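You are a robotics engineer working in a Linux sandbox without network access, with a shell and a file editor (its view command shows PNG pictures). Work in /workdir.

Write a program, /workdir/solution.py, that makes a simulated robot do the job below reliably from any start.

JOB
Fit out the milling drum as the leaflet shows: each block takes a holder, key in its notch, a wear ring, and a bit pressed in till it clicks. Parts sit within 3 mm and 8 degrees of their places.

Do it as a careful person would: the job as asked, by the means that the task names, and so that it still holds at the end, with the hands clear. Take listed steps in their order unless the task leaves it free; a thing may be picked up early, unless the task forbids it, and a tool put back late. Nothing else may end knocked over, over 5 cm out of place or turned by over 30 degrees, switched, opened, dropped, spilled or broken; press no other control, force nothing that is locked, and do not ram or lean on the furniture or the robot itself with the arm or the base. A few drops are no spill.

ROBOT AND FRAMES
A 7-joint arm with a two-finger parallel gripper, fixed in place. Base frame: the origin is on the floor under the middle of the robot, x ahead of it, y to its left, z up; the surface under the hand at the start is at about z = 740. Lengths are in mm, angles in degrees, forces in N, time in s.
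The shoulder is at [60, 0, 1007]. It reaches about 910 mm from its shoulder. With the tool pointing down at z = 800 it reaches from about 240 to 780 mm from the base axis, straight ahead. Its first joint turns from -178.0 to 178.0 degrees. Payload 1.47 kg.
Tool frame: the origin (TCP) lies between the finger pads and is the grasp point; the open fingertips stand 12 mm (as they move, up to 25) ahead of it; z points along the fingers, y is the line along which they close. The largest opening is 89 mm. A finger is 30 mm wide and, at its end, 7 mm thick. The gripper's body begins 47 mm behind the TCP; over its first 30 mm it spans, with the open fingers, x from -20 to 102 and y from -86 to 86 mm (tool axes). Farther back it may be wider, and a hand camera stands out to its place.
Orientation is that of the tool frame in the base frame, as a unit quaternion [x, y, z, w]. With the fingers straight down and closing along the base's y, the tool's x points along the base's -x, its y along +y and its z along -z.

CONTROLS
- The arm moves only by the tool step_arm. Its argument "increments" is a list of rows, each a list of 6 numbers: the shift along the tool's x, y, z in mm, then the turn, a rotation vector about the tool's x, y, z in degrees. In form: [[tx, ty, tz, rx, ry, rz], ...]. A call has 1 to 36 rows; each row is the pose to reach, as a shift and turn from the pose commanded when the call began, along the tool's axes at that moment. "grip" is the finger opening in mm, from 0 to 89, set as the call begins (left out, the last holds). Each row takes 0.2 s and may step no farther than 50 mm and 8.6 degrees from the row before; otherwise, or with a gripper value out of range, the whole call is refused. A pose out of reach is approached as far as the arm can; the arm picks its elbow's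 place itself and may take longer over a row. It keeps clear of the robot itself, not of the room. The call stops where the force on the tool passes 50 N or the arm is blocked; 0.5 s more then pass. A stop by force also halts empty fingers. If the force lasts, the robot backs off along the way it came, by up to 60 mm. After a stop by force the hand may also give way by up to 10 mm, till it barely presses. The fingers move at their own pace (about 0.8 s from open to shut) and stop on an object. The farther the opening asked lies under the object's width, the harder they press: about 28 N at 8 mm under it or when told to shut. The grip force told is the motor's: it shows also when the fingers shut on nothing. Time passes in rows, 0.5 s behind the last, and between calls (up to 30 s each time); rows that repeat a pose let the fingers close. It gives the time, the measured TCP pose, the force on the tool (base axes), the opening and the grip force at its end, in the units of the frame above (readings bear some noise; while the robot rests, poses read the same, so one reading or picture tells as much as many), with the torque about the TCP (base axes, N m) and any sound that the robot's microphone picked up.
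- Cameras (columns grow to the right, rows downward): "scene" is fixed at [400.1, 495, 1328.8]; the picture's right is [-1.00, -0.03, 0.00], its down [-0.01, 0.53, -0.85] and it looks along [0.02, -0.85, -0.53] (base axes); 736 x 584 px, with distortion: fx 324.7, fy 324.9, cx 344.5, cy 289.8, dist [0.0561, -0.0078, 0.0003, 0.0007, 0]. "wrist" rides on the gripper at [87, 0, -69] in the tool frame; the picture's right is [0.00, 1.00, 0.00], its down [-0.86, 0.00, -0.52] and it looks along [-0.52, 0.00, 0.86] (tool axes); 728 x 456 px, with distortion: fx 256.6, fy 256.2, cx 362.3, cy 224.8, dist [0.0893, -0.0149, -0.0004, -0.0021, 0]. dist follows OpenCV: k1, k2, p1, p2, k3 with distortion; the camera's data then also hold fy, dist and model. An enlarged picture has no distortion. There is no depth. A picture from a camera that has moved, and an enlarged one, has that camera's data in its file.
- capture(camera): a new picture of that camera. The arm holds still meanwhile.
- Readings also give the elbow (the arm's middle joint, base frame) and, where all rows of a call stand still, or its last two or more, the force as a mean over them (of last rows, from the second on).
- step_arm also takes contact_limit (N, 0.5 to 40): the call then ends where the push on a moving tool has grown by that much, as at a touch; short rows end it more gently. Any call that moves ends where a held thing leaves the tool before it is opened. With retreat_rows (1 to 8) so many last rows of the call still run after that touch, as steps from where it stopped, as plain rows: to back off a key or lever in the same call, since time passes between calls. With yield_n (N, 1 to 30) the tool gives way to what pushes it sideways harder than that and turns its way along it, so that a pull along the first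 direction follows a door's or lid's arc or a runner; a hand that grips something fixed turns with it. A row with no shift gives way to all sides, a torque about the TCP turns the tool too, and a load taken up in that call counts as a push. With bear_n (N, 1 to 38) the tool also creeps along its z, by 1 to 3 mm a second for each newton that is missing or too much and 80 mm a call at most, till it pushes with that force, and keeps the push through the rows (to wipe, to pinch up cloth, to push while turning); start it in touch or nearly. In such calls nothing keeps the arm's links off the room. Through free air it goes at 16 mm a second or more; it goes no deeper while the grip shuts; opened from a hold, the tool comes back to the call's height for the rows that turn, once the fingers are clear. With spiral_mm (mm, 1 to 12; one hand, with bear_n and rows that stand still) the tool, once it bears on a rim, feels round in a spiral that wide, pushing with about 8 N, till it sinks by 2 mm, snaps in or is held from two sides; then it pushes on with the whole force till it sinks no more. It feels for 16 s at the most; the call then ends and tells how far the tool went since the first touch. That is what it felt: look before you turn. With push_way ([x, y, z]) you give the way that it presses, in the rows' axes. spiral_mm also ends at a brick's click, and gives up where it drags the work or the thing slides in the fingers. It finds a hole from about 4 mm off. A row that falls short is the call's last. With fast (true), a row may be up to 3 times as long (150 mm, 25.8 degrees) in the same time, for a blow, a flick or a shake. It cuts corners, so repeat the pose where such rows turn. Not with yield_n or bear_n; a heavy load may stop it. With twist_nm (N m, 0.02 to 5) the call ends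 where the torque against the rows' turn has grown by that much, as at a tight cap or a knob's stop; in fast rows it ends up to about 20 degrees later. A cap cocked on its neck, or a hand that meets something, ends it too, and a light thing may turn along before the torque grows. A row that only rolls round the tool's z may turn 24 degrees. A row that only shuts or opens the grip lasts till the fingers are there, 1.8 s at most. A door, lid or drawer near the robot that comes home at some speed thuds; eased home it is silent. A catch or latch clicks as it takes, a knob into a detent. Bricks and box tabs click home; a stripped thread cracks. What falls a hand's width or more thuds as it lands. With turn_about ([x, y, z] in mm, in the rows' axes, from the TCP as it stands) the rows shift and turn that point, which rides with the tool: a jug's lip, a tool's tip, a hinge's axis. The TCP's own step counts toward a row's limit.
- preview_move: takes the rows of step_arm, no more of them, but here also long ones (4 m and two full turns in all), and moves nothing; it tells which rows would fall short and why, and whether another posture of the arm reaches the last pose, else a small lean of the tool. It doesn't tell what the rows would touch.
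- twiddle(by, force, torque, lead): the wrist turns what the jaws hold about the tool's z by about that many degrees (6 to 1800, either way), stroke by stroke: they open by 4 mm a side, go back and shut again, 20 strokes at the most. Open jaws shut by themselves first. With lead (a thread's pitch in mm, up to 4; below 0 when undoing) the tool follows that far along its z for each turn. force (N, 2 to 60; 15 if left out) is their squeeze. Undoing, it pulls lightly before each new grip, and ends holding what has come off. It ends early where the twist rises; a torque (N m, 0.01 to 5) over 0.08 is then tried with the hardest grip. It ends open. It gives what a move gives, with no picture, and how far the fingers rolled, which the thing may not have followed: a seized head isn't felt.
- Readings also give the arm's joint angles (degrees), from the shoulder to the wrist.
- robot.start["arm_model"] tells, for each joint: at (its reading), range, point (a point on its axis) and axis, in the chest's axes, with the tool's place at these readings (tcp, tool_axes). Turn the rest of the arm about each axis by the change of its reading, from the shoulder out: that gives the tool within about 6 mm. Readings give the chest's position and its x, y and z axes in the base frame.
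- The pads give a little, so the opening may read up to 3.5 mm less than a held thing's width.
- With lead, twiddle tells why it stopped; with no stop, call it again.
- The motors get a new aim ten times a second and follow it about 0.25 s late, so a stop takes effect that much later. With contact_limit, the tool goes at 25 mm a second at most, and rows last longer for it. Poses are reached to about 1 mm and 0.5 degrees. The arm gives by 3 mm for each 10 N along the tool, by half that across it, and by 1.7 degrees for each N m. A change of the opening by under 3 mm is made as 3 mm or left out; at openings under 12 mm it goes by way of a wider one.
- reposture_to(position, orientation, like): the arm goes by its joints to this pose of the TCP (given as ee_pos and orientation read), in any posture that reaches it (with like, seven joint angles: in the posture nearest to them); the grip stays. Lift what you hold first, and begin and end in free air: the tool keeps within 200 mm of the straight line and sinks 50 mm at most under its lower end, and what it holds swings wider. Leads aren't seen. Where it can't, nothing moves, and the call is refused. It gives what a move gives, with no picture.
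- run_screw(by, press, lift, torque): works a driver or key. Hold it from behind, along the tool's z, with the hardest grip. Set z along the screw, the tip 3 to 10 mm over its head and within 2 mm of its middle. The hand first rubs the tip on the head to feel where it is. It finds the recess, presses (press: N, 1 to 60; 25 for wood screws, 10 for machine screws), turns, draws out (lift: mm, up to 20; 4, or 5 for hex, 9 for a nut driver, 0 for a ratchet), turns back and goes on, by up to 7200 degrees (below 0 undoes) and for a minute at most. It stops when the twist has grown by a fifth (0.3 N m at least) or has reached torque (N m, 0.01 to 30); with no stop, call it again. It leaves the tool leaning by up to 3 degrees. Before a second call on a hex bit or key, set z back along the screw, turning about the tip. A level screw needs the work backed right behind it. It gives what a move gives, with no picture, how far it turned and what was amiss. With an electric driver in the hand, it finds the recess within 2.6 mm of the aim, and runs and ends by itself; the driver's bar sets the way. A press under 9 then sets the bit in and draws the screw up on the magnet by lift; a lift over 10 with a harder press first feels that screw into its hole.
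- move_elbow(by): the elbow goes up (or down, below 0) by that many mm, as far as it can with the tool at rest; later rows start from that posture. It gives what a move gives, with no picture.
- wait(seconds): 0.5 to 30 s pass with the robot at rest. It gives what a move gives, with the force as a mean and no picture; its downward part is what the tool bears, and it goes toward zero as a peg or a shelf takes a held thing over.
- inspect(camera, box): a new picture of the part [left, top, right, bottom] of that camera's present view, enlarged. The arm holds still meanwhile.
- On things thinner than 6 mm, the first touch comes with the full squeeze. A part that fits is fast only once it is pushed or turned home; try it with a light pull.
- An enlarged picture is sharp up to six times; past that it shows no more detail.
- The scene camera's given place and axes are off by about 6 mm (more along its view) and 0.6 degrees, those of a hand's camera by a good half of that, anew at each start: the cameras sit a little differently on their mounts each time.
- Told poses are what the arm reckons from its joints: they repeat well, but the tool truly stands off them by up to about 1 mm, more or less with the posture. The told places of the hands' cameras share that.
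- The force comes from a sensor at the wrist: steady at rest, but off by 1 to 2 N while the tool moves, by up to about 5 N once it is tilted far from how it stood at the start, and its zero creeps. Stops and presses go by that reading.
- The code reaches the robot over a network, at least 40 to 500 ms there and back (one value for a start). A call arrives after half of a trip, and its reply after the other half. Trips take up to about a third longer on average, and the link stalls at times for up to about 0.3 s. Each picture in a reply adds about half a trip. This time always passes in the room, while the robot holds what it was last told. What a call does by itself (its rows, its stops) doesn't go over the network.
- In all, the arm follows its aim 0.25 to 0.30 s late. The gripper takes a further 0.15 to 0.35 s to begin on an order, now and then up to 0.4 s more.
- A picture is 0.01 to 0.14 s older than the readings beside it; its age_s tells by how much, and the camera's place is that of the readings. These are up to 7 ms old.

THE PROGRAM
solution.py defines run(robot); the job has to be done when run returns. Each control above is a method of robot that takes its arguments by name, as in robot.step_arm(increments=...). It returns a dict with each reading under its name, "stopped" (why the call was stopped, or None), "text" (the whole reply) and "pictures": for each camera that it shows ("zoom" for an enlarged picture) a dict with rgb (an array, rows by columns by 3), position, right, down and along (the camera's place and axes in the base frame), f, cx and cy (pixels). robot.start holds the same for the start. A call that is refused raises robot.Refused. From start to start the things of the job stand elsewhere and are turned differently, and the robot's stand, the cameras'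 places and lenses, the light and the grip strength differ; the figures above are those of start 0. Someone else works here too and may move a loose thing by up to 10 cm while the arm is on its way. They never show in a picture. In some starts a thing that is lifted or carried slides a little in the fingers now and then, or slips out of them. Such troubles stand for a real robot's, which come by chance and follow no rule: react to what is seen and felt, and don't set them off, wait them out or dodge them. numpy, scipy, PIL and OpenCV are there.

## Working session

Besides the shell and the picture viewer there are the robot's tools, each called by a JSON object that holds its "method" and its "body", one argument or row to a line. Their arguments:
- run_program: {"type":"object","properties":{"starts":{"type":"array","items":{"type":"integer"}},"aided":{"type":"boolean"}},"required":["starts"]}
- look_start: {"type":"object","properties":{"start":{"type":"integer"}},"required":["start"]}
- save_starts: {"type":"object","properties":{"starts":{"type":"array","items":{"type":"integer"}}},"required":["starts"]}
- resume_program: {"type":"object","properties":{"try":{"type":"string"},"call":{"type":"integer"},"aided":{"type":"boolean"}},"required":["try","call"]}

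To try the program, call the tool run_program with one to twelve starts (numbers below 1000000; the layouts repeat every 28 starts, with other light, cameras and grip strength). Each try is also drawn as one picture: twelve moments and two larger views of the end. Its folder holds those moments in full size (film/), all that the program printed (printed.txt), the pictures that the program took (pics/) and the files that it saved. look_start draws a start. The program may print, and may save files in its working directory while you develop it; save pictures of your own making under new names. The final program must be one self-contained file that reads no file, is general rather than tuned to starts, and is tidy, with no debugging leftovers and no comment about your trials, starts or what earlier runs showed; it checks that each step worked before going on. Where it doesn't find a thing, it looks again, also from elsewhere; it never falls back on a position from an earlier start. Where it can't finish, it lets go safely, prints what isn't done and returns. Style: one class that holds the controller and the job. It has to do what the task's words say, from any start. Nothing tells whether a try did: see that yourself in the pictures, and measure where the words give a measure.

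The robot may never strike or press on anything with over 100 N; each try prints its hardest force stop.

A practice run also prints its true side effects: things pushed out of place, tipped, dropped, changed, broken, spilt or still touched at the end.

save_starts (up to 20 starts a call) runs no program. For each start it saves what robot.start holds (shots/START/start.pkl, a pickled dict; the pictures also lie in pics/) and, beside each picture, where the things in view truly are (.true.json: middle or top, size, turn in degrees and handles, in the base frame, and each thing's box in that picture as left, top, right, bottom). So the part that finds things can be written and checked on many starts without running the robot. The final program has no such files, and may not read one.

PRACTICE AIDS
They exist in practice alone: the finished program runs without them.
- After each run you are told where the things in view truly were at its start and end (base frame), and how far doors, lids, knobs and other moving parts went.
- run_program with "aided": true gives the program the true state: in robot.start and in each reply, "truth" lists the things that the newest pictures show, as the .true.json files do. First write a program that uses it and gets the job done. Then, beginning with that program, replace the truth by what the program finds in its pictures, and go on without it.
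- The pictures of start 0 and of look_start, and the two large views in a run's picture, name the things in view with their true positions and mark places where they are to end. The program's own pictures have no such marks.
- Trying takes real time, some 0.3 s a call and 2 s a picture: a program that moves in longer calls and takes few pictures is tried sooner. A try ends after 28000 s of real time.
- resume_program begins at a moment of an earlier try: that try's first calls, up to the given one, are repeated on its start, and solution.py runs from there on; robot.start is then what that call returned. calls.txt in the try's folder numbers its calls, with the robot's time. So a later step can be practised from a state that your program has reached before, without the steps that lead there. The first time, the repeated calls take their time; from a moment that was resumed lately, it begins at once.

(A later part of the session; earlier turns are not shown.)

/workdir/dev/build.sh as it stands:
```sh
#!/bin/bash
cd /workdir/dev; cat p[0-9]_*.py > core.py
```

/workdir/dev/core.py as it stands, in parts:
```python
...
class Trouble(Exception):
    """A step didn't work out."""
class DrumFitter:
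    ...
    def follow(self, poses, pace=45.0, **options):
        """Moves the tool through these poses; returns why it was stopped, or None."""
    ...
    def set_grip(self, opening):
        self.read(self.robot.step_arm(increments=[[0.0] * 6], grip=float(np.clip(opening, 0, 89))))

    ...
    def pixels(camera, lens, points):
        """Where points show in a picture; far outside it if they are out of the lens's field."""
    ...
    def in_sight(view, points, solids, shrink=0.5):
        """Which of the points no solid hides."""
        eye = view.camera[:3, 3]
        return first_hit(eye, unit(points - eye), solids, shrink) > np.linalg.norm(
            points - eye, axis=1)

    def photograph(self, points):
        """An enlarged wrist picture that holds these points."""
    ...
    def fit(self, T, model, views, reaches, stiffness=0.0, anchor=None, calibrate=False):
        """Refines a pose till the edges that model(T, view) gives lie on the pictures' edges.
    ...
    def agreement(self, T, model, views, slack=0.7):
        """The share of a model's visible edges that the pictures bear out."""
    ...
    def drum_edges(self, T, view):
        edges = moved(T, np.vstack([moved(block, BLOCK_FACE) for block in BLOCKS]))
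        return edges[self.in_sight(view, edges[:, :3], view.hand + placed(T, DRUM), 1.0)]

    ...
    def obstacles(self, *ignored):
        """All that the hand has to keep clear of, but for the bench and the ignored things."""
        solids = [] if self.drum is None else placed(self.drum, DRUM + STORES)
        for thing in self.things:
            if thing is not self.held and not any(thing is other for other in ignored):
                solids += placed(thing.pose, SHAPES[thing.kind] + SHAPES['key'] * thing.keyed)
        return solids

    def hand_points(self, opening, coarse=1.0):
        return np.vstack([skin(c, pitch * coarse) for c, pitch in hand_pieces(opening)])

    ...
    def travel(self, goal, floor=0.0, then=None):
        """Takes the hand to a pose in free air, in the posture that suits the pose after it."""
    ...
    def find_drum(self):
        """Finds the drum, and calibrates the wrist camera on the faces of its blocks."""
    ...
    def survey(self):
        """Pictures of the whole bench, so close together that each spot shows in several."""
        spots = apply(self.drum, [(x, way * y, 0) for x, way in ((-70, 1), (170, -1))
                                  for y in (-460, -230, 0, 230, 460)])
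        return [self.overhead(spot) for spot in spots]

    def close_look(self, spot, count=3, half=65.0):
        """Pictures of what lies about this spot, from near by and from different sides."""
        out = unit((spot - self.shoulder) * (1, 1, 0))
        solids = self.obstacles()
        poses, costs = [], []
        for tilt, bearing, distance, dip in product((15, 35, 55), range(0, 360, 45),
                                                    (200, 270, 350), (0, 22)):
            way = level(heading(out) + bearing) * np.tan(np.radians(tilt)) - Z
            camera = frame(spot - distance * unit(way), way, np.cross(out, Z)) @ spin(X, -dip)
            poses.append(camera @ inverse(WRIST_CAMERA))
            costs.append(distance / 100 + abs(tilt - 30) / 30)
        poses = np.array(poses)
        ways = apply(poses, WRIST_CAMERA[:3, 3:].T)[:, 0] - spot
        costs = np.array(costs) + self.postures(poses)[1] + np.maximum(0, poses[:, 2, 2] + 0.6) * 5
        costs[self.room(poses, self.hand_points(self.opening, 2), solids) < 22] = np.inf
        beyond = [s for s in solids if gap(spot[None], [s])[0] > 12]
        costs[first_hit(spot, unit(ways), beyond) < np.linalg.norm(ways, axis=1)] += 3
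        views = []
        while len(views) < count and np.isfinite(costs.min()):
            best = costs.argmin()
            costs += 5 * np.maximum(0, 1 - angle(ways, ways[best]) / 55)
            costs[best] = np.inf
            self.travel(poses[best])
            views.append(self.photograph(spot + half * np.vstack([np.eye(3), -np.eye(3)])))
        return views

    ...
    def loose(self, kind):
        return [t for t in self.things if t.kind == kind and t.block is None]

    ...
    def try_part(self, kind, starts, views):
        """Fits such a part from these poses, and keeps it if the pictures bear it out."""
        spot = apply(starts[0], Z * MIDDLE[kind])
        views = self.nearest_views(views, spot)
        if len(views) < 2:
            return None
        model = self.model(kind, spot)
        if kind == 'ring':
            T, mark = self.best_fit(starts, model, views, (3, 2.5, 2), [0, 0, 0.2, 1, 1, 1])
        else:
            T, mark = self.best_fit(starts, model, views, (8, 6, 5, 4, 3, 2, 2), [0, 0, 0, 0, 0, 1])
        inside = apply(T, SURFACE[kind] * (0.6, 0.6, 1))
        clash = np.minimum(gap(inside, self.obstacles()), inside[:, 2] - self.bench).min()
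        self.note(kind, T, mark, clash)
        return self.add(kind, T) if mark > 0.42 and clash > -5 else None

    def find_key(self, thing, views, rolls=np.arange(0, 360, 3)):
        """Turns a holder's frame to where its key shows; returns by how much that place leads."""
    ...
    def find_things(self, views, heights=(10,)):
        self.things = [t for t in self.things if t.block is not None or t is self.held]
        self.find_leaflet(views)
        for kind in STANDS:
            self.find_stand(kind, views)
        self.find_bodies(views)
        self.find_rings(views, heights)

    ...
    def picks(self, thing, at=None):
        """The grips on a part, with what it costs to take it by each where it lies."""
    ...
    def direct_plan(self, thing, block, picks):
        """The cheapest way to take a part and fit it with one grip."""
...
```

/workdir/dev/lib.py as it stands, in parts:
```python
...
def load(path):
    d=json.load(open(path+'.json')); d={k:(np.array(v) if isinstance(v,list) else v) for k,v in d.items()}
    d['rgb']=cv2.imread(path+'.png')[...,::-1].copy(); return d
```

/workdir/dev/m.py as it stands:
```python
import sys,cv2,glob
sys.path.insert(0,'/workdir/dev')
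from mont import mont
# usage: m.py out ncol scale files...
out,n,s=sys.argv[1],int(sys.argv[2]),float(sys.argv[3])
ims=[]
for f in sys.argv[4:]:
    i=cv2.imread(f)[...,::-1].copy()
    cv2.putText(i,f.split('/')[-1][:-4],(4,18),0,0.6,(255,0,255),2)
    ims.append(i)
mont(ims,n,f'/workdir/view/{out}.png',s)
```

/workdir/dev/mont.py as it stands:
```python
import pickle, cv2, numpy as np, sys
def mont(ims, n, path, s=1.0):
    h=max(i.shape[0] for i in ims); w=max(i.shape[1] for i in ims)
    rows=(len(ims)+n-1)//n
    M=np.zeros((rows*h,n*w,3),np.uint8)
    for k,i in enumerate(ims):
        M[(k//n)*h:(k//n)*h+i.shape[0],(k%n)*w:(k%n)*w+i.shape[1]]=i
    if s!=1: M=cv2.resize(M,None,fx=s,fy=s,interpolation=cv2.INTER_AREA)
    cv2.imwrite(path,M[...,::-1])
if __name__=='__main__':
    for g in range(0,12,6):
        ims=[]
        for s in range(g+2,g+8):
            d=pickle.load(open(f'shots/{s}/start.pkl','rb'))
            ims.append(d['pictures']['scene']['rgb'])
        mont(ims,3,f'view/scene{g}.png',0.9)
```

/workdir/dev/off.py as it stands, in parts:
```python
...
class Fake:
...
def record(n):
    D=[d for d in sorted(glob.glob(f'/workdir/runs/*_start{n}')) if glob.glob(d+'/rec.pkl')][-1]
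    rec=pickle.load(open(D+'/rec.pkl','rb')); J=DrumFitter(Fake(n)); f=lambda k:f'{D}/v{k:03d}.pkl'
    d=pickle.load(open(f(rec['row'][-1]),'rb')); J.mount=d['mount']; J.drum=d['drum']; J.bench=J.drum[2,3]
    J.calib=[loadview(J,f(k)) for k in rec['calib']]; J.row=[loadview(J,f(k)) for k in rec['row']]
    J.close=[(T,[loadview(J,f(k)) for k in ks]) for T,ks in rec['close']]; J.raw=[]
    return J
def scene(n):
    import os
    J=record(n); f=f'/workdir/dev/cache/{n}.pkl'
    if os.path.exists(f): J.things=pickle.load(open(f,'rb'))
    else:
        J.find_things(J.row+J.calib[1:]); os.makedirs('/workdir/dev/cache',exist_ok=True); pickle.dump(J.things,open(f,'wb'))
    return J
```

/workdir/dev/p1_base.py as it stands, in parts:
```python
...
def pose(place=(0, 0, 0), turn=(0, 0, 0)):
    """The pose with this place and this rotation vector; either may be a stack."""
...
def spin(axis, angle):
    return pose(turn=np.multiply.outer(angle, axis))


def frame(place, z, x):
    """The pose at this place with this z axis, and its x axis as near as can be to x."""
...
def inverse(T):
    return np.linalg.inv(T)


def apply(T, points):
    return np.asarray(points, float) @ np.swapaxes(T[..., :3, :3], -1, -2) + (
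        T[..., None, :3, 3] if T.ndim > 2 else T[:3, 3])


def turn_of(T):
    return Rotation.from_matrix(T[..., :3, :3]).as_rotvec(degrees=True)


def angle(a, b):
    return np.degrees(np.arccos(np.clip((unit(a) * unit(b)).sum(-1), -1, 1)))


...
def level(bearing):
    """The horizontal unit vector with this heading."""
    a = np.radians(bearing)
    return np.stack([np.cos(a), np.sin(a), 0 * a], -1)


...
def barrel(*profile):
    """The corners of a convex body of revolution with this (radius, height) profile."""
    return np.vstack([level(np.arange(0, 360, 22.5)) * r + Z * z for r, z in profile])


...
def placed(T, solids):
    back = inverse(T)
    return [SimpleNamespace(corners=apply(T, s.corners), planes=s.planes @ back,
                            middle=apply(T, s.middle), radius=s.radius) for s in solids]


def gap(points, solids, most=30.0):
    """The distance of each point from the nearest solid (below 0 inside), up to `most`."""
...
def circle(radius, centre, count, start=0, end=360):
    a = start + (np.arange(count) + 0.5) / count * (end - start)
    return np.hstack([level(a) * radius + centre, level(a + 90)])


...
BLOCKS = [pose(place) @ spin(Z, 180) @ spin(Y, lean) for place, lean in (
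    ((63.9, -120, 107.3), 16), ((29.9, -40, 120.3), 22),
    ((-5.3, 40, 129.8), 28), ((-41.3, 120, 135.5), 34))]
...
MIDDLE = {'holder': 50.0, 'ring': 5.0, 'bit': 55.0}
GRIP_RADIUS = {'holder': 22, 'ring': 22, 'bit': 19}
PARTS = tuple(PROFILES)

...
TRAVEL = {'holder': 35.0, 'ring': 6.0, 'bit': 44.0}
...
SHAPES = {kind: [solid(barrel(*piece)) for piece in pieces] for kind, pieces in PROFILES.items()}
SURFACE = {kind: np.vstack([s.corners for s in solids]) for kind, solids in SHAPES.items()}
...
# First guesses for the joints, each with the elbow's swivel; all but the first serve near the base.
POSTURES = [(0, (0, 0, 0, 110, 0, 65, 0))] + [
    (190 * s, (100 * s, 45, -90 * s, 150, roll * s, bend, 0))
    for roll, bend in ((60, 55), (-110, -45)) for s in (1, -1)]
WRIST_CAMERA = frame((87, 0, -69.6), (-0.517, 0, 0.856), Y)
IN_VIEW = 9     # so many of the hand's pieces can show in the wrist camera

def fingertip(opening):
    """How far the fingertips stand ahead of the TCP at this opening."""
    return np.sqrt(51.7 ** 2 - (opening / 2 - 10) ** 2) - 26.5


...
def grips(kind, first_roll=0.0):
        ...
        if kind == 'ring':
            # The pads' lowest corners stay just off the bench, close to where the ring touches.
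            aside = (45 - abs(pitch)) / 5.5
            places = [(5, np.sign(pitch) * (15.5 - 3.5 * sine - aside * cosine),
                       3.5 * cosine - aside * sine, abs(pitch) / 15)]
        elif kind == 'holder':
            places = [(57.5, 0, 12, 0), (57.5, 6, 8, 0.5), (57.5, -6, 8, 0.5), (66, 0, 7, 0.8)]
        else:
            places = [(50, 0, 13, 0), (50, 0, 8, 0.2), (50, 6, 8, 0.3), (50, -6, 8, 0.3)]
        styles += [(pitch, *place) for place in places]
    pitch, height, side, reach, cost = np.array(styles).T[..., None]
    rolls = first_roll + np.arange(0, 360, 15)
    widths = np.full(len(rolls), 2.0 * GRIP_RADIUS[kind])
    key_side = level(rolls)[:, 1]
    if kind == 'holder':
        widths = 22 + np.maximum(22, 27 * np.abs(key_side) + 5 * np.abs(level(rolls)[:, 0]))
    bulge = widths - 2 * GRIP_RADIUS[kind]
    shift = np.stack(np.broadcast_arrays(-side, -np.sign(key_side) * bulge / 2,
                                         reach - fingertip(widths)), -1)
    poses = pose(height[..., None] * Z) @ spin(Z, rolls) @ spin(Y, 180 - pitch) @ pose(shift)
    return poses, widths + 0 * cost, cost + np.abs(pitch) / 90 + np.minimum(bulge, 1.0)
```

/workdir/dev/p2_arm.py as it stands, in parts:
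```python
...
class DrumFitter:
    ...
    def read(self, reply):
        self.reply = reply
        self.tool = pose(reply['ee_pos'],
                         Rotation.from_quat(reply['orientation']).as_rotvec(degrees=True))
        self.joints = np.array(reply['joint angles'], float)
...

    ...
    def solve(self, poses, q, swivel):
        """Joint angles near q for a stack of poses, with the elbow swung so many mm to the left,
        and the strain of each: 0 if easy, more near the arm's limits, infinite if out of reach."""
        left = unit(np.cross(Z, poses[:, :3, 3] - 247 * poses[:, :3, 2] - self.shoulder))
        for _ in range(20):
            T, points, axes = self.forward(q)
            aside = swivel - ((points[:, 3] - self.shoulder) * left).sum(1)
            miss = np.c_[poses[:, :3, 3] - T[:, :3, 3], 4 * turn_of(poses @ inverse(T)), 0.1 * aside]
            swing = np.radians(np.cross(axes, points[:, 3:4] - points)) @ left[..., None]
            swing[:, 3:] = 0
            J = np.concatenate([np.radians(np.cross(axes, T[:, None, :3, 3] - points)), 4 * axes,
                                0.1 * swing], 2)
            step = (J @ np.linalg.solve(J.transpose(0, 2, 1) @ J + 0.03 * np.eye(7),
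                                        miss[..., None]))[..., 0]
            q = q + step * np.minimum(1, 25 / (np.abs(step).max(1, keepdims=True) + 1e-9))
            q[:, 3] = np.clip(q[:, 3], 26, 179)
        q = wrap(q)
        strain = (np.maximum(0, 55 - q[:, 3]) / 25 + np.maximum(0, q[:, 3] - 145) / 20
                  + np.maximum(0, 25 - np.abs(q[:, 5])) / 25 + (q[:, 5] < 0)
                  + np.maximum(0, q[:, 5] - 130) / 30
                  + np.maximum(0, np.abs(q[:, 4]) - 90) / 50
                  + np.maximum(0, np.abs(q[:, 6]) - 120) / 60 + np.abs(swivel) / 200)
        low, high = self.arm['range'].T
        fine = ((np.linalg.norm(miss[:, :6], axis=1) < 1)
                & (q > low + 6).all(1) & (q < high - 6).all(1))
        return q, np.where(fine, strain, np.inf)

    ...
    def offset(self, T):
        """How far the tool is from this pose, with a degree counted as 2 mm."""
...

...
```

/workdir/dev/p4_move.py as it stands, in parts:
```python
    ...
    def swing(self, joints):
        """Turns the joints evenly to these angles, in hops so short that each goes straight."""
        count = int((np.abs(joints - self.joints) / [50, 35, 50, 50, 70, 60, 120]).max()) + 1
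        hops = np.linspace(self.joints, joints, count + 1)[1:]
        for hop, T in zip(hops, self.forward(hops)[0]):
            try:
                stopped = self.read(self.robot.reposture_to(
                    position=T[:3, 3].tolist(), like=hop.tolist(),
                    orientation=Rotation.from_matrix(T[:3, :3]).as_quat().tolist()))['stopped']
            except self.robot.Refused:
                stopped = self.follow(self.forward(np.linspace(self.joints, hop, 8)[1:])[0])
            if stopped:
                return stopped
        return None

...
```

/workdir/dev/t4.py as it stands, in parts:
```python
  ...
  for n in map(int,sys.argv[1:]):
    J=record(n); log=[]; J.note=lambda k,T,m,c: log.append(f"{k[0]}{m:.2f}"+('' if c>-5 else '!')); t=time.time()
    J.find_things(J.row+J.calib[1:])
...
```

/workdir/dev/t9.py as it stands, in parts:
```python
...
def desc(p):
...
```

```bash
cd /workdir/dev; python3 - <<'E'
from off import *
for n in range(28):
    s=Fake(n).start; print(n,np.round(s['pictures']['scene']['position']),np.round(s['ee_pos']),np.round(s['chest position']),end=' | ' if n%2==0 else '\n')
E
```

```text
0 [ 400.  495. 1329.] [ 259. -359. 1081.] [  -0.    0. 1007.] | 1 [ 221.  498. 1486.] [ 389.   46. 1098.] [  -0.   -0. 1007.]
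2 [ 222.  497. 1488.] [ 421. -312. 1056.] [   0.   -0. 1007.] | 3 [  54. -498. 1488.] [ 372.  258. 1138.] [  -0.   -0. 1007.]
4 [ 400.  646. 1487.] [ 391.  -28. 1142.] [  -0.   -0. 1007.] | 5 [ 399.  647. 1327.] [ 168.  407. 1085.] [  -0.   -0. 1007.]
6 [ 399.  648. 1486.] [ 147.  445. 1049.] [   0.    0. 1007.] | 7 [ 398.  647. 1487.] [ 418. -197. 1058.] [   0.    0. 1007.]
8 [  53.  500. 1487.] [ 386.  369. 1109.] [  -0.    0. 1007.] | 9 [ 220. -498. 1326.] [ 204. -394. 1152.] [   0.    0. 1007.]
10 [ 221. -496. 1328.] [ 352.   90. 1101.] [  -0.   -0. 1007.] | 11 [ 398.  497. 1487.] [ 425.  -71. 1131.] [  -0.    0. 1007.]
12 [ 402. -647. 1488.] [ 454.  160. 1056.] [   0.   -0. 1007.] | 13 [  52.  500. 1326.] [ 291.  413. 1140.] [   0.    0. 1007.]
14 [ 219.  498. 1486.] [ -22.  384. 1090.] [  -0.    0. 1007.] | 15 [  51.  497. 1487.] [ 391.   15. 1093.] [   0.    0. 1007.]
16 [ 222.  500. 1486.] [ 396.  165. 1146.] [  -0.    0. 1007.] | 17 [  52. -646. 1328.] [ 386.  -67. 1056.] [   0.    0. 1007.]
18 [  50.  646. 1487.] [ 387.  -62. 1057.] [   0.    0. 1007.] | 19 [ 400.  499. 1486.] [ 170.  410. 1075.] [  -0.   -0. 1007.]
20 [ 402. -497. 1487.] [ 339.  157. 1071.] [   0.   -0. 1007.] | 21 [ 401. -646. 1328.] [ 388.  -31. 1064.] [   0.    0. 1007.]
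22 [  54.  500. 1328.] [ 453.  207. 1052.] [  -0.    0. 1007.] | 23 [ 404. -497. 1488.] [ 384.   74. 1110.] [   0.    0. 1007.]
24 [  54.  500. 1327.] [ 354.  298. 1115.] [   0.    0. 1007.] | 25 [ 399.  497. 1487.] [ 342. -235. 1132.] [  -0.   -0. 1007.]
26 [ 402. -645. 1329.] [ 100.  415. 1064.] [  -0.    0. 1007.] | 27 [  52. -496. 1328.] [ 376.  316. 1099.] [   0.   -0. 1007.]
```

```bash
cd /workdir/dev
python3 - <<'E'
s=open('p1_base.py').read()
a=s.index('POSTURES = '); b=s.index('WRIST_CAMERA = ')
s=s[:a]+'''POSTURES = ((0, (0, 0, 0, 110, 0, 65, 0)), (90, (80, 20, -70, 160, 35, 40, 0)),
            (-90, (-80, 20, 70, 160, -35, 40, 0)))
'''+s[b:]
s=s.replace('''            places = [(50, 0, 13, 0), (50, 0, 8, 0.2), (50, 6, 8, 0.3), (50, -6, 8, 0.3)]
        styles += [(pitch, *place) for place in places]
    pitch, height, side, reach, cost = np.array(styles).T[..., None]
    rolls = first_roll + np.arange(0, 360, 15)
    widths = np.full(len(rolls), 2.0 * GRIP_RADIUS[kind])
    key_side = level(rolls)[:, 1]
    if kind == 'holder':
        widths = 22 + np.maximum(22, 27 * np.abs(key_side) + 5 * np.abs(level(rolls)[:, 0]))
    bulge = widths - 2 * GRIP_RADIUS[kind]
    shift = np.stack(np.broadcast_arrays(-side, -np.sign(key_side) * bulge / 2,
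                                         reach - fingertip(widths)), -1)
    poses = pose(height[..., None] * Z) @ spin(Z, rolls) @ spin(Y, 180 - pitch) @ pose(shift)
    return poses, widths + 0 * cost, cost + np.abs(pitch) / 90 + np.minimum(bulge, 1.0)
''','''            places = [(50, 0, 13, 0), (50, 0, 8, 0.2), (50, 6, 8, 0.3), (50, -6, 8, 0.3),
                      (50, 0, 4, 1.2)]
            if 45 <= abs(pitch) <= 135:
                places += [(24, 0, 7, 2.0), (12, 0, 7, 2.5)]
        styles += [(pitch, *place) for place in places]
    pitch, height, side, reach, cost = np.array(styles).T[..., None]
    rolls = first_roll + np.arange(0, 360, 15)
    across, along, _ = level(rolls).T
    bulge = np.maximum(0, 27 * np.abs(along) + 5 * np.abs(across) - 22) * (kind == 'holder')
    widths = bulge + (np.where(height < 44, 19.4, 38.0) if kind == 'bit' else 44 + 0 * height)
    shift = np.stack(np.broadcast_arrays(-side, -np.sign(along) * bulge / 2,
                                         reach - fingertip(widths)), -1)
    poses = pose(height[..., None] * Z) @ spin(Z, rolls) @ spin(Y, 180 - pitch) @ pose(shift)
    return poses, widths, cost + np.abs(pitch) / 90 + np.minimum(bulge, 1.0)
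''').replace("GRIP_RADIUS = {'holder': 22, 'ring': 22, 'bit': 19}\n","")
open('p1_base.py','w').write(s)
s=open('p2_arm.py').read()
s=s.replace('''+ np.maximum(0, 25 - np.abs(q[:, 5])) / 25 + (q[:, 5] < 0)
                  +''','''+ np.maximum(0, 25 - q[:, 5]) / 25 +''')
s=s.replace("+ np.abs(swivel) / 200)","+ np.abs(swivel) / 90\n                  + np.maximum(0, np.abs(q[:, 1]) - 15) * (q[:, 3] > 140) / 20)")
open('p2_arm.py','w').write(s)
s=open('p4_move.py').read()
s=s.replace('''[1:])[0])
            if stopped:''','''[1:])[0])
                stopped = stopped or (self.offset(T) > 10 and 'the arm is in its own way')
            if stopped:''')
open('p4_move.py','w').write(s)
E
./build.sh; python3 t9.py 0 3 9 11 12 13 15 18 19 20 27
```

```text
0 h t0 r593 0.7/p0 | t0 r658 0.6/p15 | t0 r661 0.8/p15 | t0 r474 2.8/p0
0 r t0 r359 1.2/p0 | t1 r288 4.0/p0 | t0 r434 2.1/p15 | t0 r346 4.3/p30
0 b t89 r614 NONE -> NONE | t89 r659 1.3/p75 | t90 r324 4.8/p90 | t89 r803 NONE -> 8.9/p-75ly
   time 26
3 h t0 r432 0.4/p0 | t0 r595 0.6/p15 | t0 r723 0.6/p15 | t0 r830 2.6/p-30
3 r t0 r694 NONE -> NONE | t0 r373 1.4/p0 | t0 r546 0.7/p0 | t0 r422 0.8/p0
3 b t90 r506 NONE -> 8.0/p-75ly | t78 r436 1.2/p60 | t89 r722 5.4/p-90 | t89 r534 1.3/p75
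   time 21
9 h t0 r770 1.4/p-15 | t0 r808 2.1/p30w45 | t0 r597 0.6/p15 | t0 r443 0.6/p15
9 r t0 r414 1.0/p0 | t0 r611 0.5/p0 | t0 r470 0.7/p0 | t0 r673 NONE -> NONE
9 b t90 r828 1.7/p60 | t90 r579 NONE -> NONE | t89 r436 2.6/p75 | t90 r465 1.3/p75
   time 18
11 h t0 r571 0.6/p15 | t0 r304 3.3/p15w45 | t65 r517 NONE -> 11.7/p75lyw46 | t1 r520 0.8/p30
11 r t0 r545 0.9/p0 | t0 r565 2.3/p15 | t0 r652 2.8/p30 | t1 r219 3.9/p30
11 b t89 r275 6.2/p90 | t73 r486 1.8/p75 | t89 r396 1.5/p75 | t89 r368 1.8/p60
   time 21
12 h t0 r304 1.6/p15 | t90 r627 NONE -> 14.4/p-90ly | t90 r268 NONE -> 14.9/p-120lyw48 | t0 r474 0.9/p30
12 r t0 r237 4.0/p15 | t1 r424 1.3/p0 | t0 r326 2.8/p30 | t0 r506 3.6/p30
12 b t89 r675 2.1/p90 | t88 r663 2.2/p90 | t102 r557 1.7/p90 | t87 r666 2.8/p105
   time 19
13 h t90 r705 6.1/p60 | t0 r383 0.6/p15 | t0 r451 0.6/p15 | t0 r568 0.7/p15
13 r t1 r366 2.8/p0 | t0 r589 0.5/p0 | t0 r370 1.6/p15 | t1 r773 NONE -> NONE
13 b t91 r422 NONE -> 8.0/p-90ly | t89 r746 NONE -> 6.7/p-120ly | t89 r689 NONE -> 6.4/p-105ly | t90 r466 4.2/p75
   time 46
15 h t0 r590 0.4/p0 | t90 r443 5.5/p45w46 | t0 r590 0.6/p15 | t0 r341 2.6/p45w49
15 r t0 r547 NONE -> NONE | t0 r348 4.8/p0 | t0 r741 2.0/p15 | t0 r758 NONE -> NONE
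15 b t89 r719 1.3/p75 | t89 r344 4.4/p90 | t89 r755 1.6/p45 | t89 r578 1.3/p75
   time 15
18 h t0 r675 0.5/p0 | t171 r610 NONE -> 12.1/p-150ly | t0 r485 1.2/p15 | t0 r578 0.6/p15
18 r t1 r280 3.7/p0 | t0 r448 0.9/p0 | t1 r411 1.6/p0 | t0 r316 1.9/p15
18 b t89 r484 1.3/p75 | t79 r269 2.2/p75 | t89 r388 2.6/p-75 | t80 r271 2.4/p90
   time 25
19 h t0 r653 0.4/p0 | t0 r681 0.6/p15 | t0 r400 1.0/p15 | t90 r438 3.5/p90w48
19 r t0 r525 0.5/p0 | t1 r355 1.7/p0 | t1 r814 3.7/p-30 | t0 r833 5.8/p-45
19 b t89 r528 2.3/p-75 | t89 r330 3.0/p-60 | t102 r864 2.2/p45 | t90 r399 2.9/p90
   time 16
20 h t0 r606 0.4/p0 | t0 r628 0.6/p15 | t0 r333 1.9/p30w45 | t0 r480 2.8/p45w45
20 r t0 r268 3.9/p0 | t0 r623 1.5/p0 | t0 r413 2.5/p15 | t1 r380 NONE -> NONE
20 b t89 r488 2.0/p75 | t76 r460 2.1/p75 | t176 r680 NONE -> 8.3/p-150ly | t176 r622 NONE -> 7.9/p-150ly
   time 28
27 h t69 r541 2.5/p75w49 | t0 r292 1.7/p15 | t0 r420 0.9/p30 | t0 r532 0.8/p15
27 r t0 r321 2.0/p15 | t1 r594 1.7/p15 | t1 r553 4.3/p-15 | t1 r255 NONE -> NONE
27 b t85 r214 5.6/p90 | t89 r197 2.9/p-60 | t90 r443 1.3/p75 | t89 r339 2.0/p75
   time 20
```

```bash
cd /workdir/dev; python3 - <<'E'
s=open('p4_move.py').read()
s=s.replace('''    def close_look(self, spot, count=3, half=65.0):
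        """Pictures of what lies about this spot, from near by and from different sides."""''','''    def close_look(self, spot, count=3, half=65.0, facing=None):
        """Pictures of what lies about this spot, from near by and from different sides, or from
        the side that a given direction faces."""''')
s=s.replace('''        views = []
        while len(views) < count''','''        if facing is not None:
            costs += angle(ways, facing) / 12
        views = []
        while len(views) < count''')
open('p4_move.py','w').write(s)
E
cat > p7_hand.py <<'E'

    # ------------------------------------------------------------ handling one part

    @staticmethod
    def middle(thing):
        return apply(thing.pose, Z * MIDDLE[thing.kind])

    def refit(self, thing, views, reaches=(4, 3, 2, 1.5, 1), stiffness=0.0):
        """Refines a part's pose in these pictures; returns how well they bear it out."""
        model = self.model(thing.kind, self.middle(thing), thing, keyed=thing.keyed)
        T = self.fit(thing.pose, model, views, reaches, stiffness + np.r_[np.zeros(5), not thing.keyed])
        mark = self.agreement(T, model, views)
        self.note('refit', thing.kind, mark, inverse(thing.pose) @ T)
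        if mark > SURE:
            thing.pose = T
        return mark

    def examine(self, thing):
        """Looks closely at a loose part for its exact pose, and for a holder's key."""
        thing.views = self.close_look(self.middle(thing), 3 if thing.kind == 'holder' else 2)
        thing.keyed = False
        if self.refit(thing, thing.views) < SURE:
            raise Trouble(f"the {thing.kind} isn't where it was")
        if thing.kind == 'holder':
            self.find_key(thing, thing.views)
            thing.views += self.close_look(self.middle(thing), 1, facing=thing.pose[:3, 0] + 0.5 * Z)
            lead = self.find_key(thing, thing.views)
            self.note('key', lead)
            if lead < 4:
                raise Trouble("couldn't make out the holder's key")
            thing.keyed = True
            self.refit(thing, thing.views, (2, 1.5, 1, 1))

    def spare_opening(self, tool, width, solids):
        """The widest opening round a part of this width that the things beside it allow."""
        path = tool @ pose(np.outer([0, -12, -30], Z))
        for opening in (width + 24, width + 18, width + 13):
            points = self.hand_points(opening)
            if min(gap(apply(path, points), solids).min() - 3,
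                   apply(tool, points)[:, 2].min() - self.bench - 1) > 0:
                return opening
        return width + 8

    def take(self, thing, plan):
        """Grips a part and lifts it a little."""
        goal = thing.pose @ plan.grip
        self.set_grip(self.spare_opening(goal, plan.width, self.obstacles(thing)))
        self.travel(goal @ pose(-55 * Z), then=goal)
        view = self.photograph(apply(thing.pose, SURFACE[thing.kind] * (1.6, 1.6, 1)))
        if self.refit(thing, [view], (3, 2, 1.5, 1), np.r_[2, 2, 2, 3, 3, 3]) < SURE:
            raise Trouble(f"the {thing.kind} isn't where it was")
        goal = thing.pose @ plan.grip
        self.follow([goal @ pose(-40 * Z), goal], 6, contact_limit=5)
        self.note('down', inverse(goal) @ self.tool, self.reply['stopped'])
        if self.offset(goal) > 3:
            raise Trouble(f'the fingers met something on their way to the {thing.kind}')
        self.set_grip(0)
        self.note('grip', self.opening, plan.width, self.reply['force'])
        if not -5 < self.opening - plan.width < 3:
            raise Trouble(f"the fingers didn't close on the {thing.kind}")
        thing.in_hand = inverse(self.tool) @ thing.pose
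        thing.in_hand[1, 3] = inverse(plan.grip)[1, 3] if thing.kind == 'holder' else 0
        thing.width, self.held = self.opening, thing
        self.follow([pose(Z * 30) @ self.tool], 8)
        self.note('lift', self.opening, self.reply['force'], self.reply['stopped'])

    def look_in_hand(self, view):
        """Measures how the part sits in the fingers."""
        thing = self.held
        T = self.tool @ thing.in_hand
        start = frame(apply(T, Z * MIDDLE[thing.kind]), T[:3, 2], np.cross(self.tool[:3, 1], T[:3, 2]))
        inner = inverse(start) @ T
        whole = self.model(thing.kind, start[:3, 3], thing, keyed=thing.keyed)

        def model(F, view):
            return whole(F @ inner, view)

        F = self.fit(start, model, [view], (3, 2, 1.5, 1, 0.7, 0.7), [0.1, 0.3, 0.1, 3, 0.05, 0.3])
        mark = self.agreement(F, model, [view])
        self.note('in hand', mark, inverse(start) @ F)
        self.show(view, model(F, view))
        thing.in_hand = inverse(self.tool) @ F @ inner

    def look_at_seat(self, view, kind, block):
        """The shift by which the place for the held part lies off its reckoned place."""
        held = self.held
        hiding = view.hand + placed(self.tool @ held.in_hand,
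                                    SHAPES[held.kind] + SHAPES['key'] * held.keyed)
        face = self.drum @ BLOCKS[block]
        if kind == 'holder':
            def whole(F, view):
                return self.drum_edges(F @ inverse(BLOCKS[block]), view)
        else:
            below = [t for t in self.things if t.block == block]
            models = [(self.model(t.kind, face[:3, 3], t), inverse(face) @ t.pose) for t in below]

            def whole(F, view):
                return np.vstack([m(F @ inner, view) for m, inner in models])

        def model(F, view):
            edges = whole(F, view)
            edges = edges[np.linalg.norm(edges[:, :3] - F[:3, 3], axis=1) < 70]
            return edges[self.in_sight(view, edges[:, :3], hiding + self.fitted_solids(block), -0.5)]

        F = self.fit(face, model, [view], (3, 2, 1.5, 1, 0.7), [0.3, 0.3, 3, 300, 300, 300])
        mark = self.agreement(F, model, [view])
        self.note('seat', mark, inverse(face) @ F)
        self.show(view, model(F, view))
        return F @ inverse(face) if mark > SURE else np.eye(4)

    def fitted_solids(self, block):
        return [s for t in self.things if t.block not in (None, block)
                for s in placed(t.pose, SHAPES[t.kind])]

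    def show(self, *a):
        pass

    def short_of(self, seat):
        """How far the held part still stands out of its seat."""
        return (inverse(seat) @ self.tool @ self.held.in_hand)[2, 3]

    def line_up(self, block, plan):
        """Brings the held part just before its seat; returns the seat as measured there."""
        thing, seat = self.held, plan.goal
        above = pose(Z * (TRAVEL[thing.kind] + 14))
        self.travel(seat @ above @ inverse(thing.in_hand), then=seat @ plan.grip)
        view = self.photograph(np.vstack([
            apply(self.tool @ thing.in_hand, SURFACE[thing.kind]),
            apply(seat, barrel((32, TRAVEL[thing.kind])))]))
        self.look_in_hand(view)
        return self.look_at_seat(view, thing.kind, block) @ seat

    def let_go(self, way, distance=55.0):
        thing = self.held
        thing.pose = self.tool @ thing.in_hand
        self.set_grip(self.spare_opening(self.tool, thing.width + 2, self.obstacles(thing)))
        self.held = None
        self.follow([pose(way * distance) @ self.tool], 20)
E
python3 - <<'E'
s=open('/workdir/dev/p1_base.py').read()
s=s.replace("IN_VIEW = 9 ","SURE = 0.42     # the share of a model's edges that a picture has to bear out\nIN_VIEW = 9 ")
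open('/workdir/dev/p1_base.py','w').write(s)
s=open('/workdir/dev/p5_find.py').read()
s=s.replace("        self.note(kind, T, mark, clash)\n","        self.note('try', kind, mark, clash)\n")
open('/workdir/dev/p5_find.py','w').write(s)
s=open('/workdir/dev/t4.py').read()
s=s.replace("lambda k,T,m,c:","lambda _,k,m,c:")
open('/workdir/dev/t4.py','w').write(s)
E
./build.sh
cat > dbg.py <<'E'
import sys, pickle, time, os, copy
sys.path.insert(0,'/workdir/dev')
from core import *
np.set_printoptions(suppress=True,precision=2,linewidth=170)
class Count:
    def __init__(s,r,n=0): s.r=r; s.start=r.start; s.Refused=r.Refused; s.n=n
    def __getattr__(s,k):
        f=getattr(s.r,k)
        def g(**a):
            s.n+=1; return f(**a)
        return g
def fmt(x):
    if isinstance(x,np.ndarray) and x.shape==(4,4): return f'{x[:3,3].round(1)}{turn_of(x).round(1)}'
    if isinstance(x,(float,np.floating)): return f'{x:.2f}'
    return str(x)[:150]
class Rec(DrumFitter):
    nview=0; quiet=('try',)
    def __init__(s,robot,state=None):
        if state is None: super().__init__(Count(robot))
        else:
            s.__dict__.update(pickle.load(open(state,'rb'))); s.robot=Count(robot,s.calls); s.read(robot.start)
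    def checkpoint(s,tag=''):
        s.calls=s.robot.n; d={k:v for k,v in s.__dict__.items() if k not in('robot','reply')}
        pickle.dump(d,open(f'state{s.calls:03d}.pkl','wb')); print(f'== state {s.calls} {tag}')
    def note(s,*a):
        if a[0] not in s.quiet: print(f'[{s.robot.n} v{s.nview}]',*map(fmt,a))
    def show(s,v,P):
        im=getattr(v,'drawn',None)
        if im is None: im=v.drawn=v.rgb.copy()
        for u in s.pixels(v.camera,v.lens,P[:,:3]):
            if abs(u).max()<2000: cv2.circle(im,(int(u[0]*16),int(u[1]*16)),16,(255,0,255),-1,cv2.LINE_AA,4)
        cv2.imwrite(f'show{v.n:03d}.png',im[...,::-1])
    def view(s,picture,on_hand=True):
        v=super().view(picture,on_hand)
        s.nview+=1; v.n=s.nview
        ok,buf=cv2.imencode('.png',picture['rgb'])
        pickle.dump(dict(pic={k:x for k,x in picture.items() if k!='rgb'},png=buf,tool=s.tool,opening=s.opening,mount=s.mount,drum=s.drum,on_hand=on_hand,
            things=[SimpleNamespace(**{k:x for k,x in vars(t).items() if k!='views'}) for t in s.things],held=[t is s.held for t in s.things]),open(f'v{s.nview:03d}.pkl','wb'))
        return v
E
cat > ../solution.py <<'E'
import sys; sys.path.insert(0,'/workdir/dev')
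from dbg import *
def best(J,kind,b):
    L=J.loose(kind); c=[J.direct_plan(t,b,J.picks(t)).cost for t in L]; t=L[np.argmin(c)]
    J.examine(t); p=J.direct_plan(t,b,J.picks(t)); d=-p.grip[2,:3]; print(kind,b,t.pose[:3,3],'cost',round(p.cost,1),'pitch',round(np.degrees(np.arctan2(d[0],d[2]))),p.width)
    return t,p
def run(robot):
    J=Rec(robot)
    vs=J.find_drum(); J.find_things(J.survey()+vs[1:]); J.checkpoint('survey')
    for b in (0,3):
        t,p=best(J,'holder',b); J.take(t,p); seat=J.line_up(b,p); J.checkpoint('lined up')
        at=lambda h: seat@pose(Z*h)@inverse(t.in_hand)
        J.follow([at(39)],8)
        for h in (30,14,8,-2):
            st=J.follow([at(h)],1.5,contact_limit=10); print(h,round(J.short_of(seat),1),fmt(inverse(seat)@J.tool@t.in_hand),np.array(J.reply['force'])@seat[:3,:3],J.reply['torque'],st and st[:80])
            if st: break
        print(J.reply['text'][-300:])
        J.let_go(seat[:3,2]); t.block=b
        v=J.photograph(apply(seat,SURFACE['holder']*(1.5,1.5,1))); t.pose=J.seat('holder',b); J.refit(t,[v]); J.checkpoint('done')
E
```

```text
(no output)
```

{"method": "run_program", "body": {
  "starts": [0]
}}

```text
start 0: the program ran to its end; ended at 213 s after 101 calls; force stops 0; side effects: none; picture: runs/016_start0/film.png
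truly, at the start (base frame, mm): bit holder middle [722.0, 43.0, 781.0], turned 58.0 degrees; wear ring middle [191.0, -320.0, 745.0], turned -93.0 degrees; bit holder middle [710.0, -109.0, 781.0], turned 135.0 degrees; wear ring middle [218.0, -240.0, 745.0], turned 156.0 degrees; bit holder middle [587.0, -277.0, 781.0], turned 86.0 degrees; wear ring middle [104.0, -356.0, 745.0], turned 86.0 degrees; bit holder middle [523.0, -105.0, 791.0], turned 154.0 degrees; wear ring middle [27.0, -432.0, 745.0], turned 142.0 degrees; cutter bit middle [287.0, -175.0, 759.0], turned -174.0 degrees; cutter bit middle [273.0, -529.0, 759.0], turned 49.0 degrees; cutter bit middle [95.0, -616.0, 759.0], turned 126.0 degrees; cutter bit middle [292.0, -750.0, 759.0], turned 178.0 degrees; bit block middle [283.0, -634.0, 760.0], turned -126.0 degrees
truly, at the end (base frame, mm): bit holder middle [722.0, 43.0, 781.0], turned 58.0 degrees; wear ring middle [191.0, -320.0, 745.0], turned -93.0 degrees; bit holder middle [376.0, -404.0, 853.0], turned -135.0 degrees; wear ring middle [218.0, -240.0, 745.0], turned 156.0 degrees; bit holder middle [469.0, -157.0, 879.0], turned -136.0 degrees; wear ring middle [104.0, -356.0, 745.0], turned 86.0 degrees; bit holder middle [523.0, -105.0, 791.0], turned 154.0 degrees; wear ring middle [27.0, -432.0, 745.0], turned 142.0 degrees; cutter bit middle [287.0, -175.0, 759.0], turned -174.0 degrees; cutter bit middle [273.0, -529.0, 759.0], turned 49.0 degrees; cutter bit middle [95.0, -616.0, 759.0], turned 126.0 degrees; cutter bit middle [292.0, -750.0, 759.0], turned 178.0 degrees; holder block middle [623.0, 2.0, 758.0], turned -128.0 degrees; leaflet middle [628.0, -496.0, 873.0], turned -134.0 degrees
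== state 32 survey
[42 v19] refit holder 0.74 [-0.3  0.5 -0.4][ 0.3  0.3 -0. ]
[45 v20] key 47.13
[45 v20] refit holder 0.77 [-0.1 -0.   0. ][ 0.1  0.1 -0.8]
holder 0 [ 708.63 -110.8   740.29] cost 0.4 pitch 0 44.0
[48 v21] refit holder 0.69 [0.4 0.1 0. ][-0.   0.1  0. ]
[49 v21] down [-0.5  0.7  0.3][ 0.1 -0.  -0.1] None
[50 v21] grip 43.90 44.00 [0.7, -0.1, 0.1]
[51 v21] lift 43.90 [-0.1, 0.1, -6.0] None
[56 v22] in hand 0.67 [ 0.2 -0.8 -0.4][-0.  -0.5 -0. ]
[56 v22] seat 0.83 [-0.3 -0.2 -0.1][-0.  0.  0.]
== state 56 lined up
30 29.9 [ 0.4  0.1 29.9][0.1 0.  0.1] [ 1.42 -0.49 -5.73] [-0.01, 0.11, -0.03] None
14 14.6 [-0.1 -0.2 14.6][-0.1 -0.1  0.2] [ 2.7  -1.77 -6.09] [0.11, 0.04, 0.03] None
8 7.8 [0.2 0.1 7.8][0.1 0.  0.1] [ 1.22 -0.85 -5.79] [0.08, 0.06, 0.01] None
-2 -1.1 [ 0.5  0.  -1.1][ 0.  -0.   0.1] [ 4.48 -2.2  -2.56] [0.1, 0.08, 0.0] None
.08, 0.0]
gripper_width: 43.9
grip_force: 28.1
joint angles: [-44.7, 4.7, -7.8, 132.7, 6.4, 26.4, -42.9]
elbow: [109.0, -58.1, 1295.1]
joints allow a turn about the tool's z of: [220.0, -130.0]
chest position: [-0.1, 0.0, 1007.0]
chest axes: [[1.0, 0.0, 0.0], [0.0, 1.0, -0.0001], [0.0, 0.0001, 1.0]]
[64 v23] refit holder 0.81 [ 0.3  0.5 -0.9][ 0.3 -0.3  0. ]
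== state 64 done
[77 v26] refit holder 0.68 [-0.3  0.1 -0.5][ 0.1  0.6 -0. ]
[80 v27] key 45.78
[80 v27] refit holder 0.71 [ 0.  -0.1  0.2][-0.1  0.   0.9]
holder 3 [ 584.09 -277.12  740.49] cost 1.4 pitch 15 44.0
[85 v28] refit holder 0.70 [0.3 0.2 0.1][-0.   0.1  0. ]
[86 v28] down [ 0.2 -0.1  0.7][ 0.2  0.2 -0.1] None
[87 v28] grip 43.90 44.00 [0.0, 0.6, 0.1]
[88 v28] lift 43.90 [0.3, 0.8, -6.2] None
[93 v29] in hand 0.66 [ 0.   0.4 -0.9][-0.  -0.4  0. ]
[93 v29] seat 0.86 [ 0.2 -0.5 -0.1][-0.  0. -0.]
== state 93 lined up
30 30.7 [ 0.4  0.4 30.7][ 0.1 -0.2 -0.3] [ 3.57  0.   -5.55] [0.04, 0.08, -0.01] None
14 13.8 [-0.4  0.2 13.8][0.  0.1 0.3] [ 3.4  -0.49 -5.67] [0.0, 0.11, -0.03] None
8 8.6 [-0.4  0.3  8.6][0.  0.1 0.3] [ 3.81 -0.07 -5.52] [0.04, 0.11, -0.02] None
-2 -0.5 [ 0.9  0.4 -0.5][ 0.  -0.4 -0.5] [ 4.89  1.83 -1.17] [-0.09, 0.15, -0.09] None
, -0.09]
gripper_width: 43.9
grip_force: 28.1
joint angles: [-12.6, -11.0, -2.6, 144.6, -30.0, 35.2, 25.2]
elbow: [55.0, -1.0, 1304.9]
joints allow a turn about the tool's z of: [150.0, -200.0]
chest position: [-0.2, 0.0, 1007.0]
chest axes: [[1.0, 0.0, 0.0001], [0.0, 1.0, 0.0], [-0.0001, 0.0, 1.0]]
[101 v30] refit holder 0.81 [ 2.   0.5 -0.4][ 0.5 -0.4  0. ]
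== state 101 done
```

```bash
cd /workdir; python3 dev/m.py a 2 1 runs/016_start0/show022.png runs/016_start0/show029.png $(ls runs/016_start0/pics/*zoom.png | tail -1) $(ls runs/016_start0/pics/*zoom.png | tail -3 | head -1)
```

```text
(no output)
```

View /workdir/view/a.png

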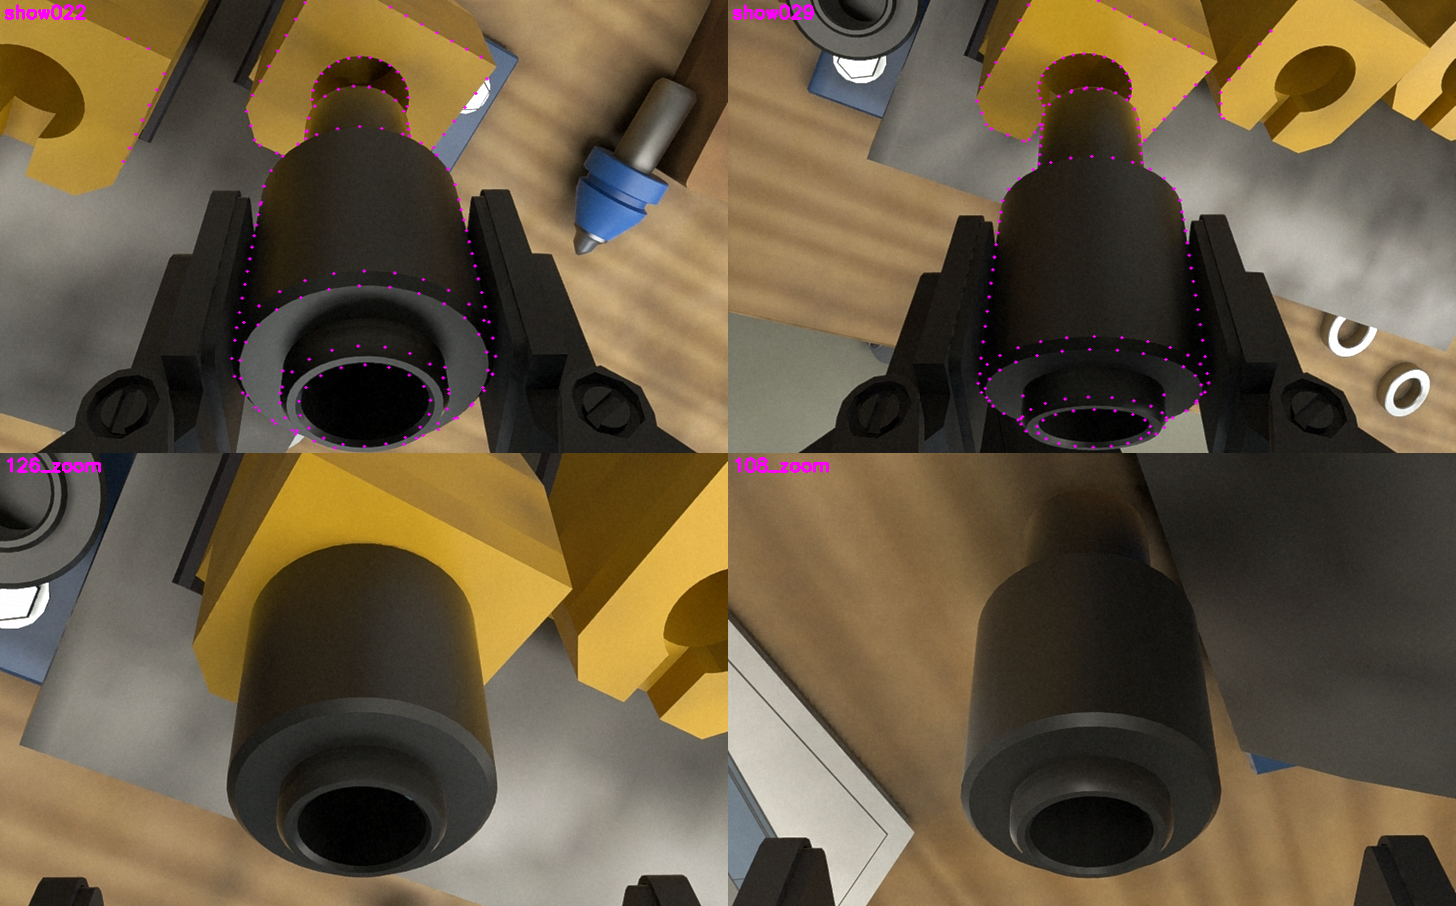

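```bash
cd /workdir; cat > solution.py <<'E'
import sys; sys.path.insert(0,'/workdir/dev')
from dbg import *
def best(J,kind,b):
    L=J.loose(kind); c=[J.direct_plan(t,b,J.picks(t)).cost for t in L]; t=L[np.argmin(c)]
    J.examine(t); p=J.direct_plan(t,b,J.picks(t)); d=-p.grip[2,:3]; print(kind,b,t.pose[:3,3],'cost',round(p.cost,1),'pitch',round(np.degrees(np.arctan2(d[0],d[2]))),p.width)
    return t,p
def run(robot):
    J=Rec(robot,'/workdir/runs/016_start0/state101.pkl')
    for kind,hs in (('ring',(10,3,-1.5)),('bit',(48,36,19))):
      for b in (0,3):
        t,p=best(J,kind,b); J.take(t,p); seat=J.line_up(b,p); J.checkpoint('lined up')
        at=lambda h: seat@pose(Z*h)@inverse(t.in_hand)
        J.follow([at(hs[0])],8)
        for h in hs[1:]:
            st=J.follow([at(h)],1.5,contact_limit=10); print(h,fmt(inverse(seat)@J.tool@t.in_hand),np.array(J.reply['force'])@seat[:3,:3],J.reply['torque'],st and st[:80])
            if st: break
        J.let_go(seat[:3,2]); t.block=b
        v=J.photograph(apply(seat,SURFACE[kind]*(1.5,1.5,1))); t.pose=J.seat(kind,b)
        if kind=='bit':
            m=J.model('bit',J.middle(t),t); print([(h,round(J.agreement(t.pose@pose(Z*h),m,[v],1.0),2)) for h in range(-2,22,2)])
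        else: J.refit(t,[v])
        J.checkpoint('done')
E
```

```text
(no output)
```

{"method": "resume_program", "body": {
  "try": "016_start0",
  "call": 101
}}

```text
refused: call: 1 to 100 in that try
```

{"method": "resume_program", "body": {
  "try": "016_start0",
  "call": 100
}}

```text
start 0: the program crashed; ended at 278 s after 36 calls; force stops 0; side effects: none; picture: runs/017_start0/film.png
truly, at the start (base frame, mm): bit holder middle [722.0, 43.0, 781.0], turned 58.0 degrees; wear ring middle [191.0, -320.0, 745.0], turned -93.0 degrees; bit holder middle [710.0, -109.0, 781.0], turned 135.0 degrees; wear ring middle [218.0, -240.0, 745.0], turned 156.0 degrees; bit holder middle [587.0, -277.0, 781.0], turned 86.0 degrees; wear ring middle [104.0, -356.0, 745.0], turned 86.0 degrees; bit holder middle [523.0, -105.0, 791.0], turned 154.0 degrees; wear ring middle [27.0, -432.0, 745.0], turned 142.0 degrees; cutter bit middle [287.0, -175.0, 759.0], turned -174.0 degrees; cutter bit middle [273.0, -529.0, 759.0], turned 49.0 degrees; cutter bit middle [95.0, -616.0, 759.0], turned 126.0 degrees; cutter bit middle [292.0, -750.0, 759.0], turned 178.0 degrees; bit block middle [283.0, -634.0, 760.0], turned -126.0 degrees
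truly, at the end (base frame, mm): bit holder middle [722.0, 43.0, 781.0], turned 58.0 degrees; wear ring middle [191.0, -320.0, 745.0], turned -93.0 degrees; bit holder middle [376.0, -404.0, 853.0], turned -136.0 degrees; wear ring middle [218.0, -240.0, 745.0], turned 156.0 degrees; bit holder middle [469.0, -157.0, 879.0], turned -136.0 degrees; wear ring middle [69.0, -400.0, 745.0], turned 89.0 degrees; bit holder middle [523.0, -105.0, 791.0], turned 154.0 degrees; wear ring middle [369.0, -397.0, 892.0], turned 173.0 degrees; cutter bit middle [287.0, -175.0, 759.0], turned -174.0 degrees; cutter bit middle [273.0, -529.0, 759.0], turned 49.0 degrees; cutter bit middle [95.0, -616.0, 759.0], turned 126.0 degrees; cutter bit middle [292.0, -750.0, 759.0], turned 178.0 degrees; bit block middle [283.0, -634.0, 760.0], turned -126.0 degrees
[110 v32] refit ring 0.82 [-0.2  0.2 -1.5][1.  0.6 0. ]
ring 0 [  26.84 -431.73  739.55] cost 1.6 pitch 15 44.0
[113 v33] refit ring 0.81 [-0.1  0.2  0.2][-0. -0.  0.]
[114 v33] down [ 1.  -0.2 -0.3][-0.  -0.1  0.2] None
[115 v33] grip 43.60 44.00 [0.5, 0.4, 0.1]
[116 v33] lift 43.60 [0.4, 0.6, -0.7] None
[120 v34] in hand 0.77 [-0.   0.4  0. ][-0.  -0.2  0. ]
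[120 v34] seat 0.70 [0.3 0.1 0. ][-0.  0. -0.]
== state 120 lined up
3 [-0.5  0.8  3. ][-0.2  0.1  0. ] [ 0.58  0.31 -0.79] [-0.08, 0.08, 0.0] None
-1.5 [-0.1 -0.3 -1. ][-0.1  0.2  0. ] [-0.8   1.34 -0.61] [-0.06, 0.17, -0.02] None
[126 v35] refit ring 0.80 [ 0.9  0.1 -2.1][-0.8 -0.4  0. ]
== state 126 done
[131 v37] refit ring 0.83 [-0.2  0.4 -1.1][-0.4 -0.5  0. ]
ring 3 [ 104.12 -356.1   739.97] cost 2.5 pitch 15 44.0
[136 v38] refit ring 0.79 [-0.1 -0.2 -0. ][ 0.1  0.  -0. ]
[137 v38] down [-0.5 -0.2 -4.2][-0.2  0.2 -0.2] stopped in row 10: the force on the tool changed by as much as was asked; the commanded pose now lies on the row's line, as far along as the tool got
Traceback (most recent call last):
  File "solution.py", line 11, in run
    t,p=best(J,kind,b); J.take(t,p); seat=J.line_up(b,p); J.checkpoint('lined up')
                        ~~~~~~^^^^^
  File "/workdir/dev/core.py", line 1262, in take
    raise Trouble(f'the fingers met something on their way to the {thing.kind}')
core.Trouble: the fingers met something on their way to the ring
```

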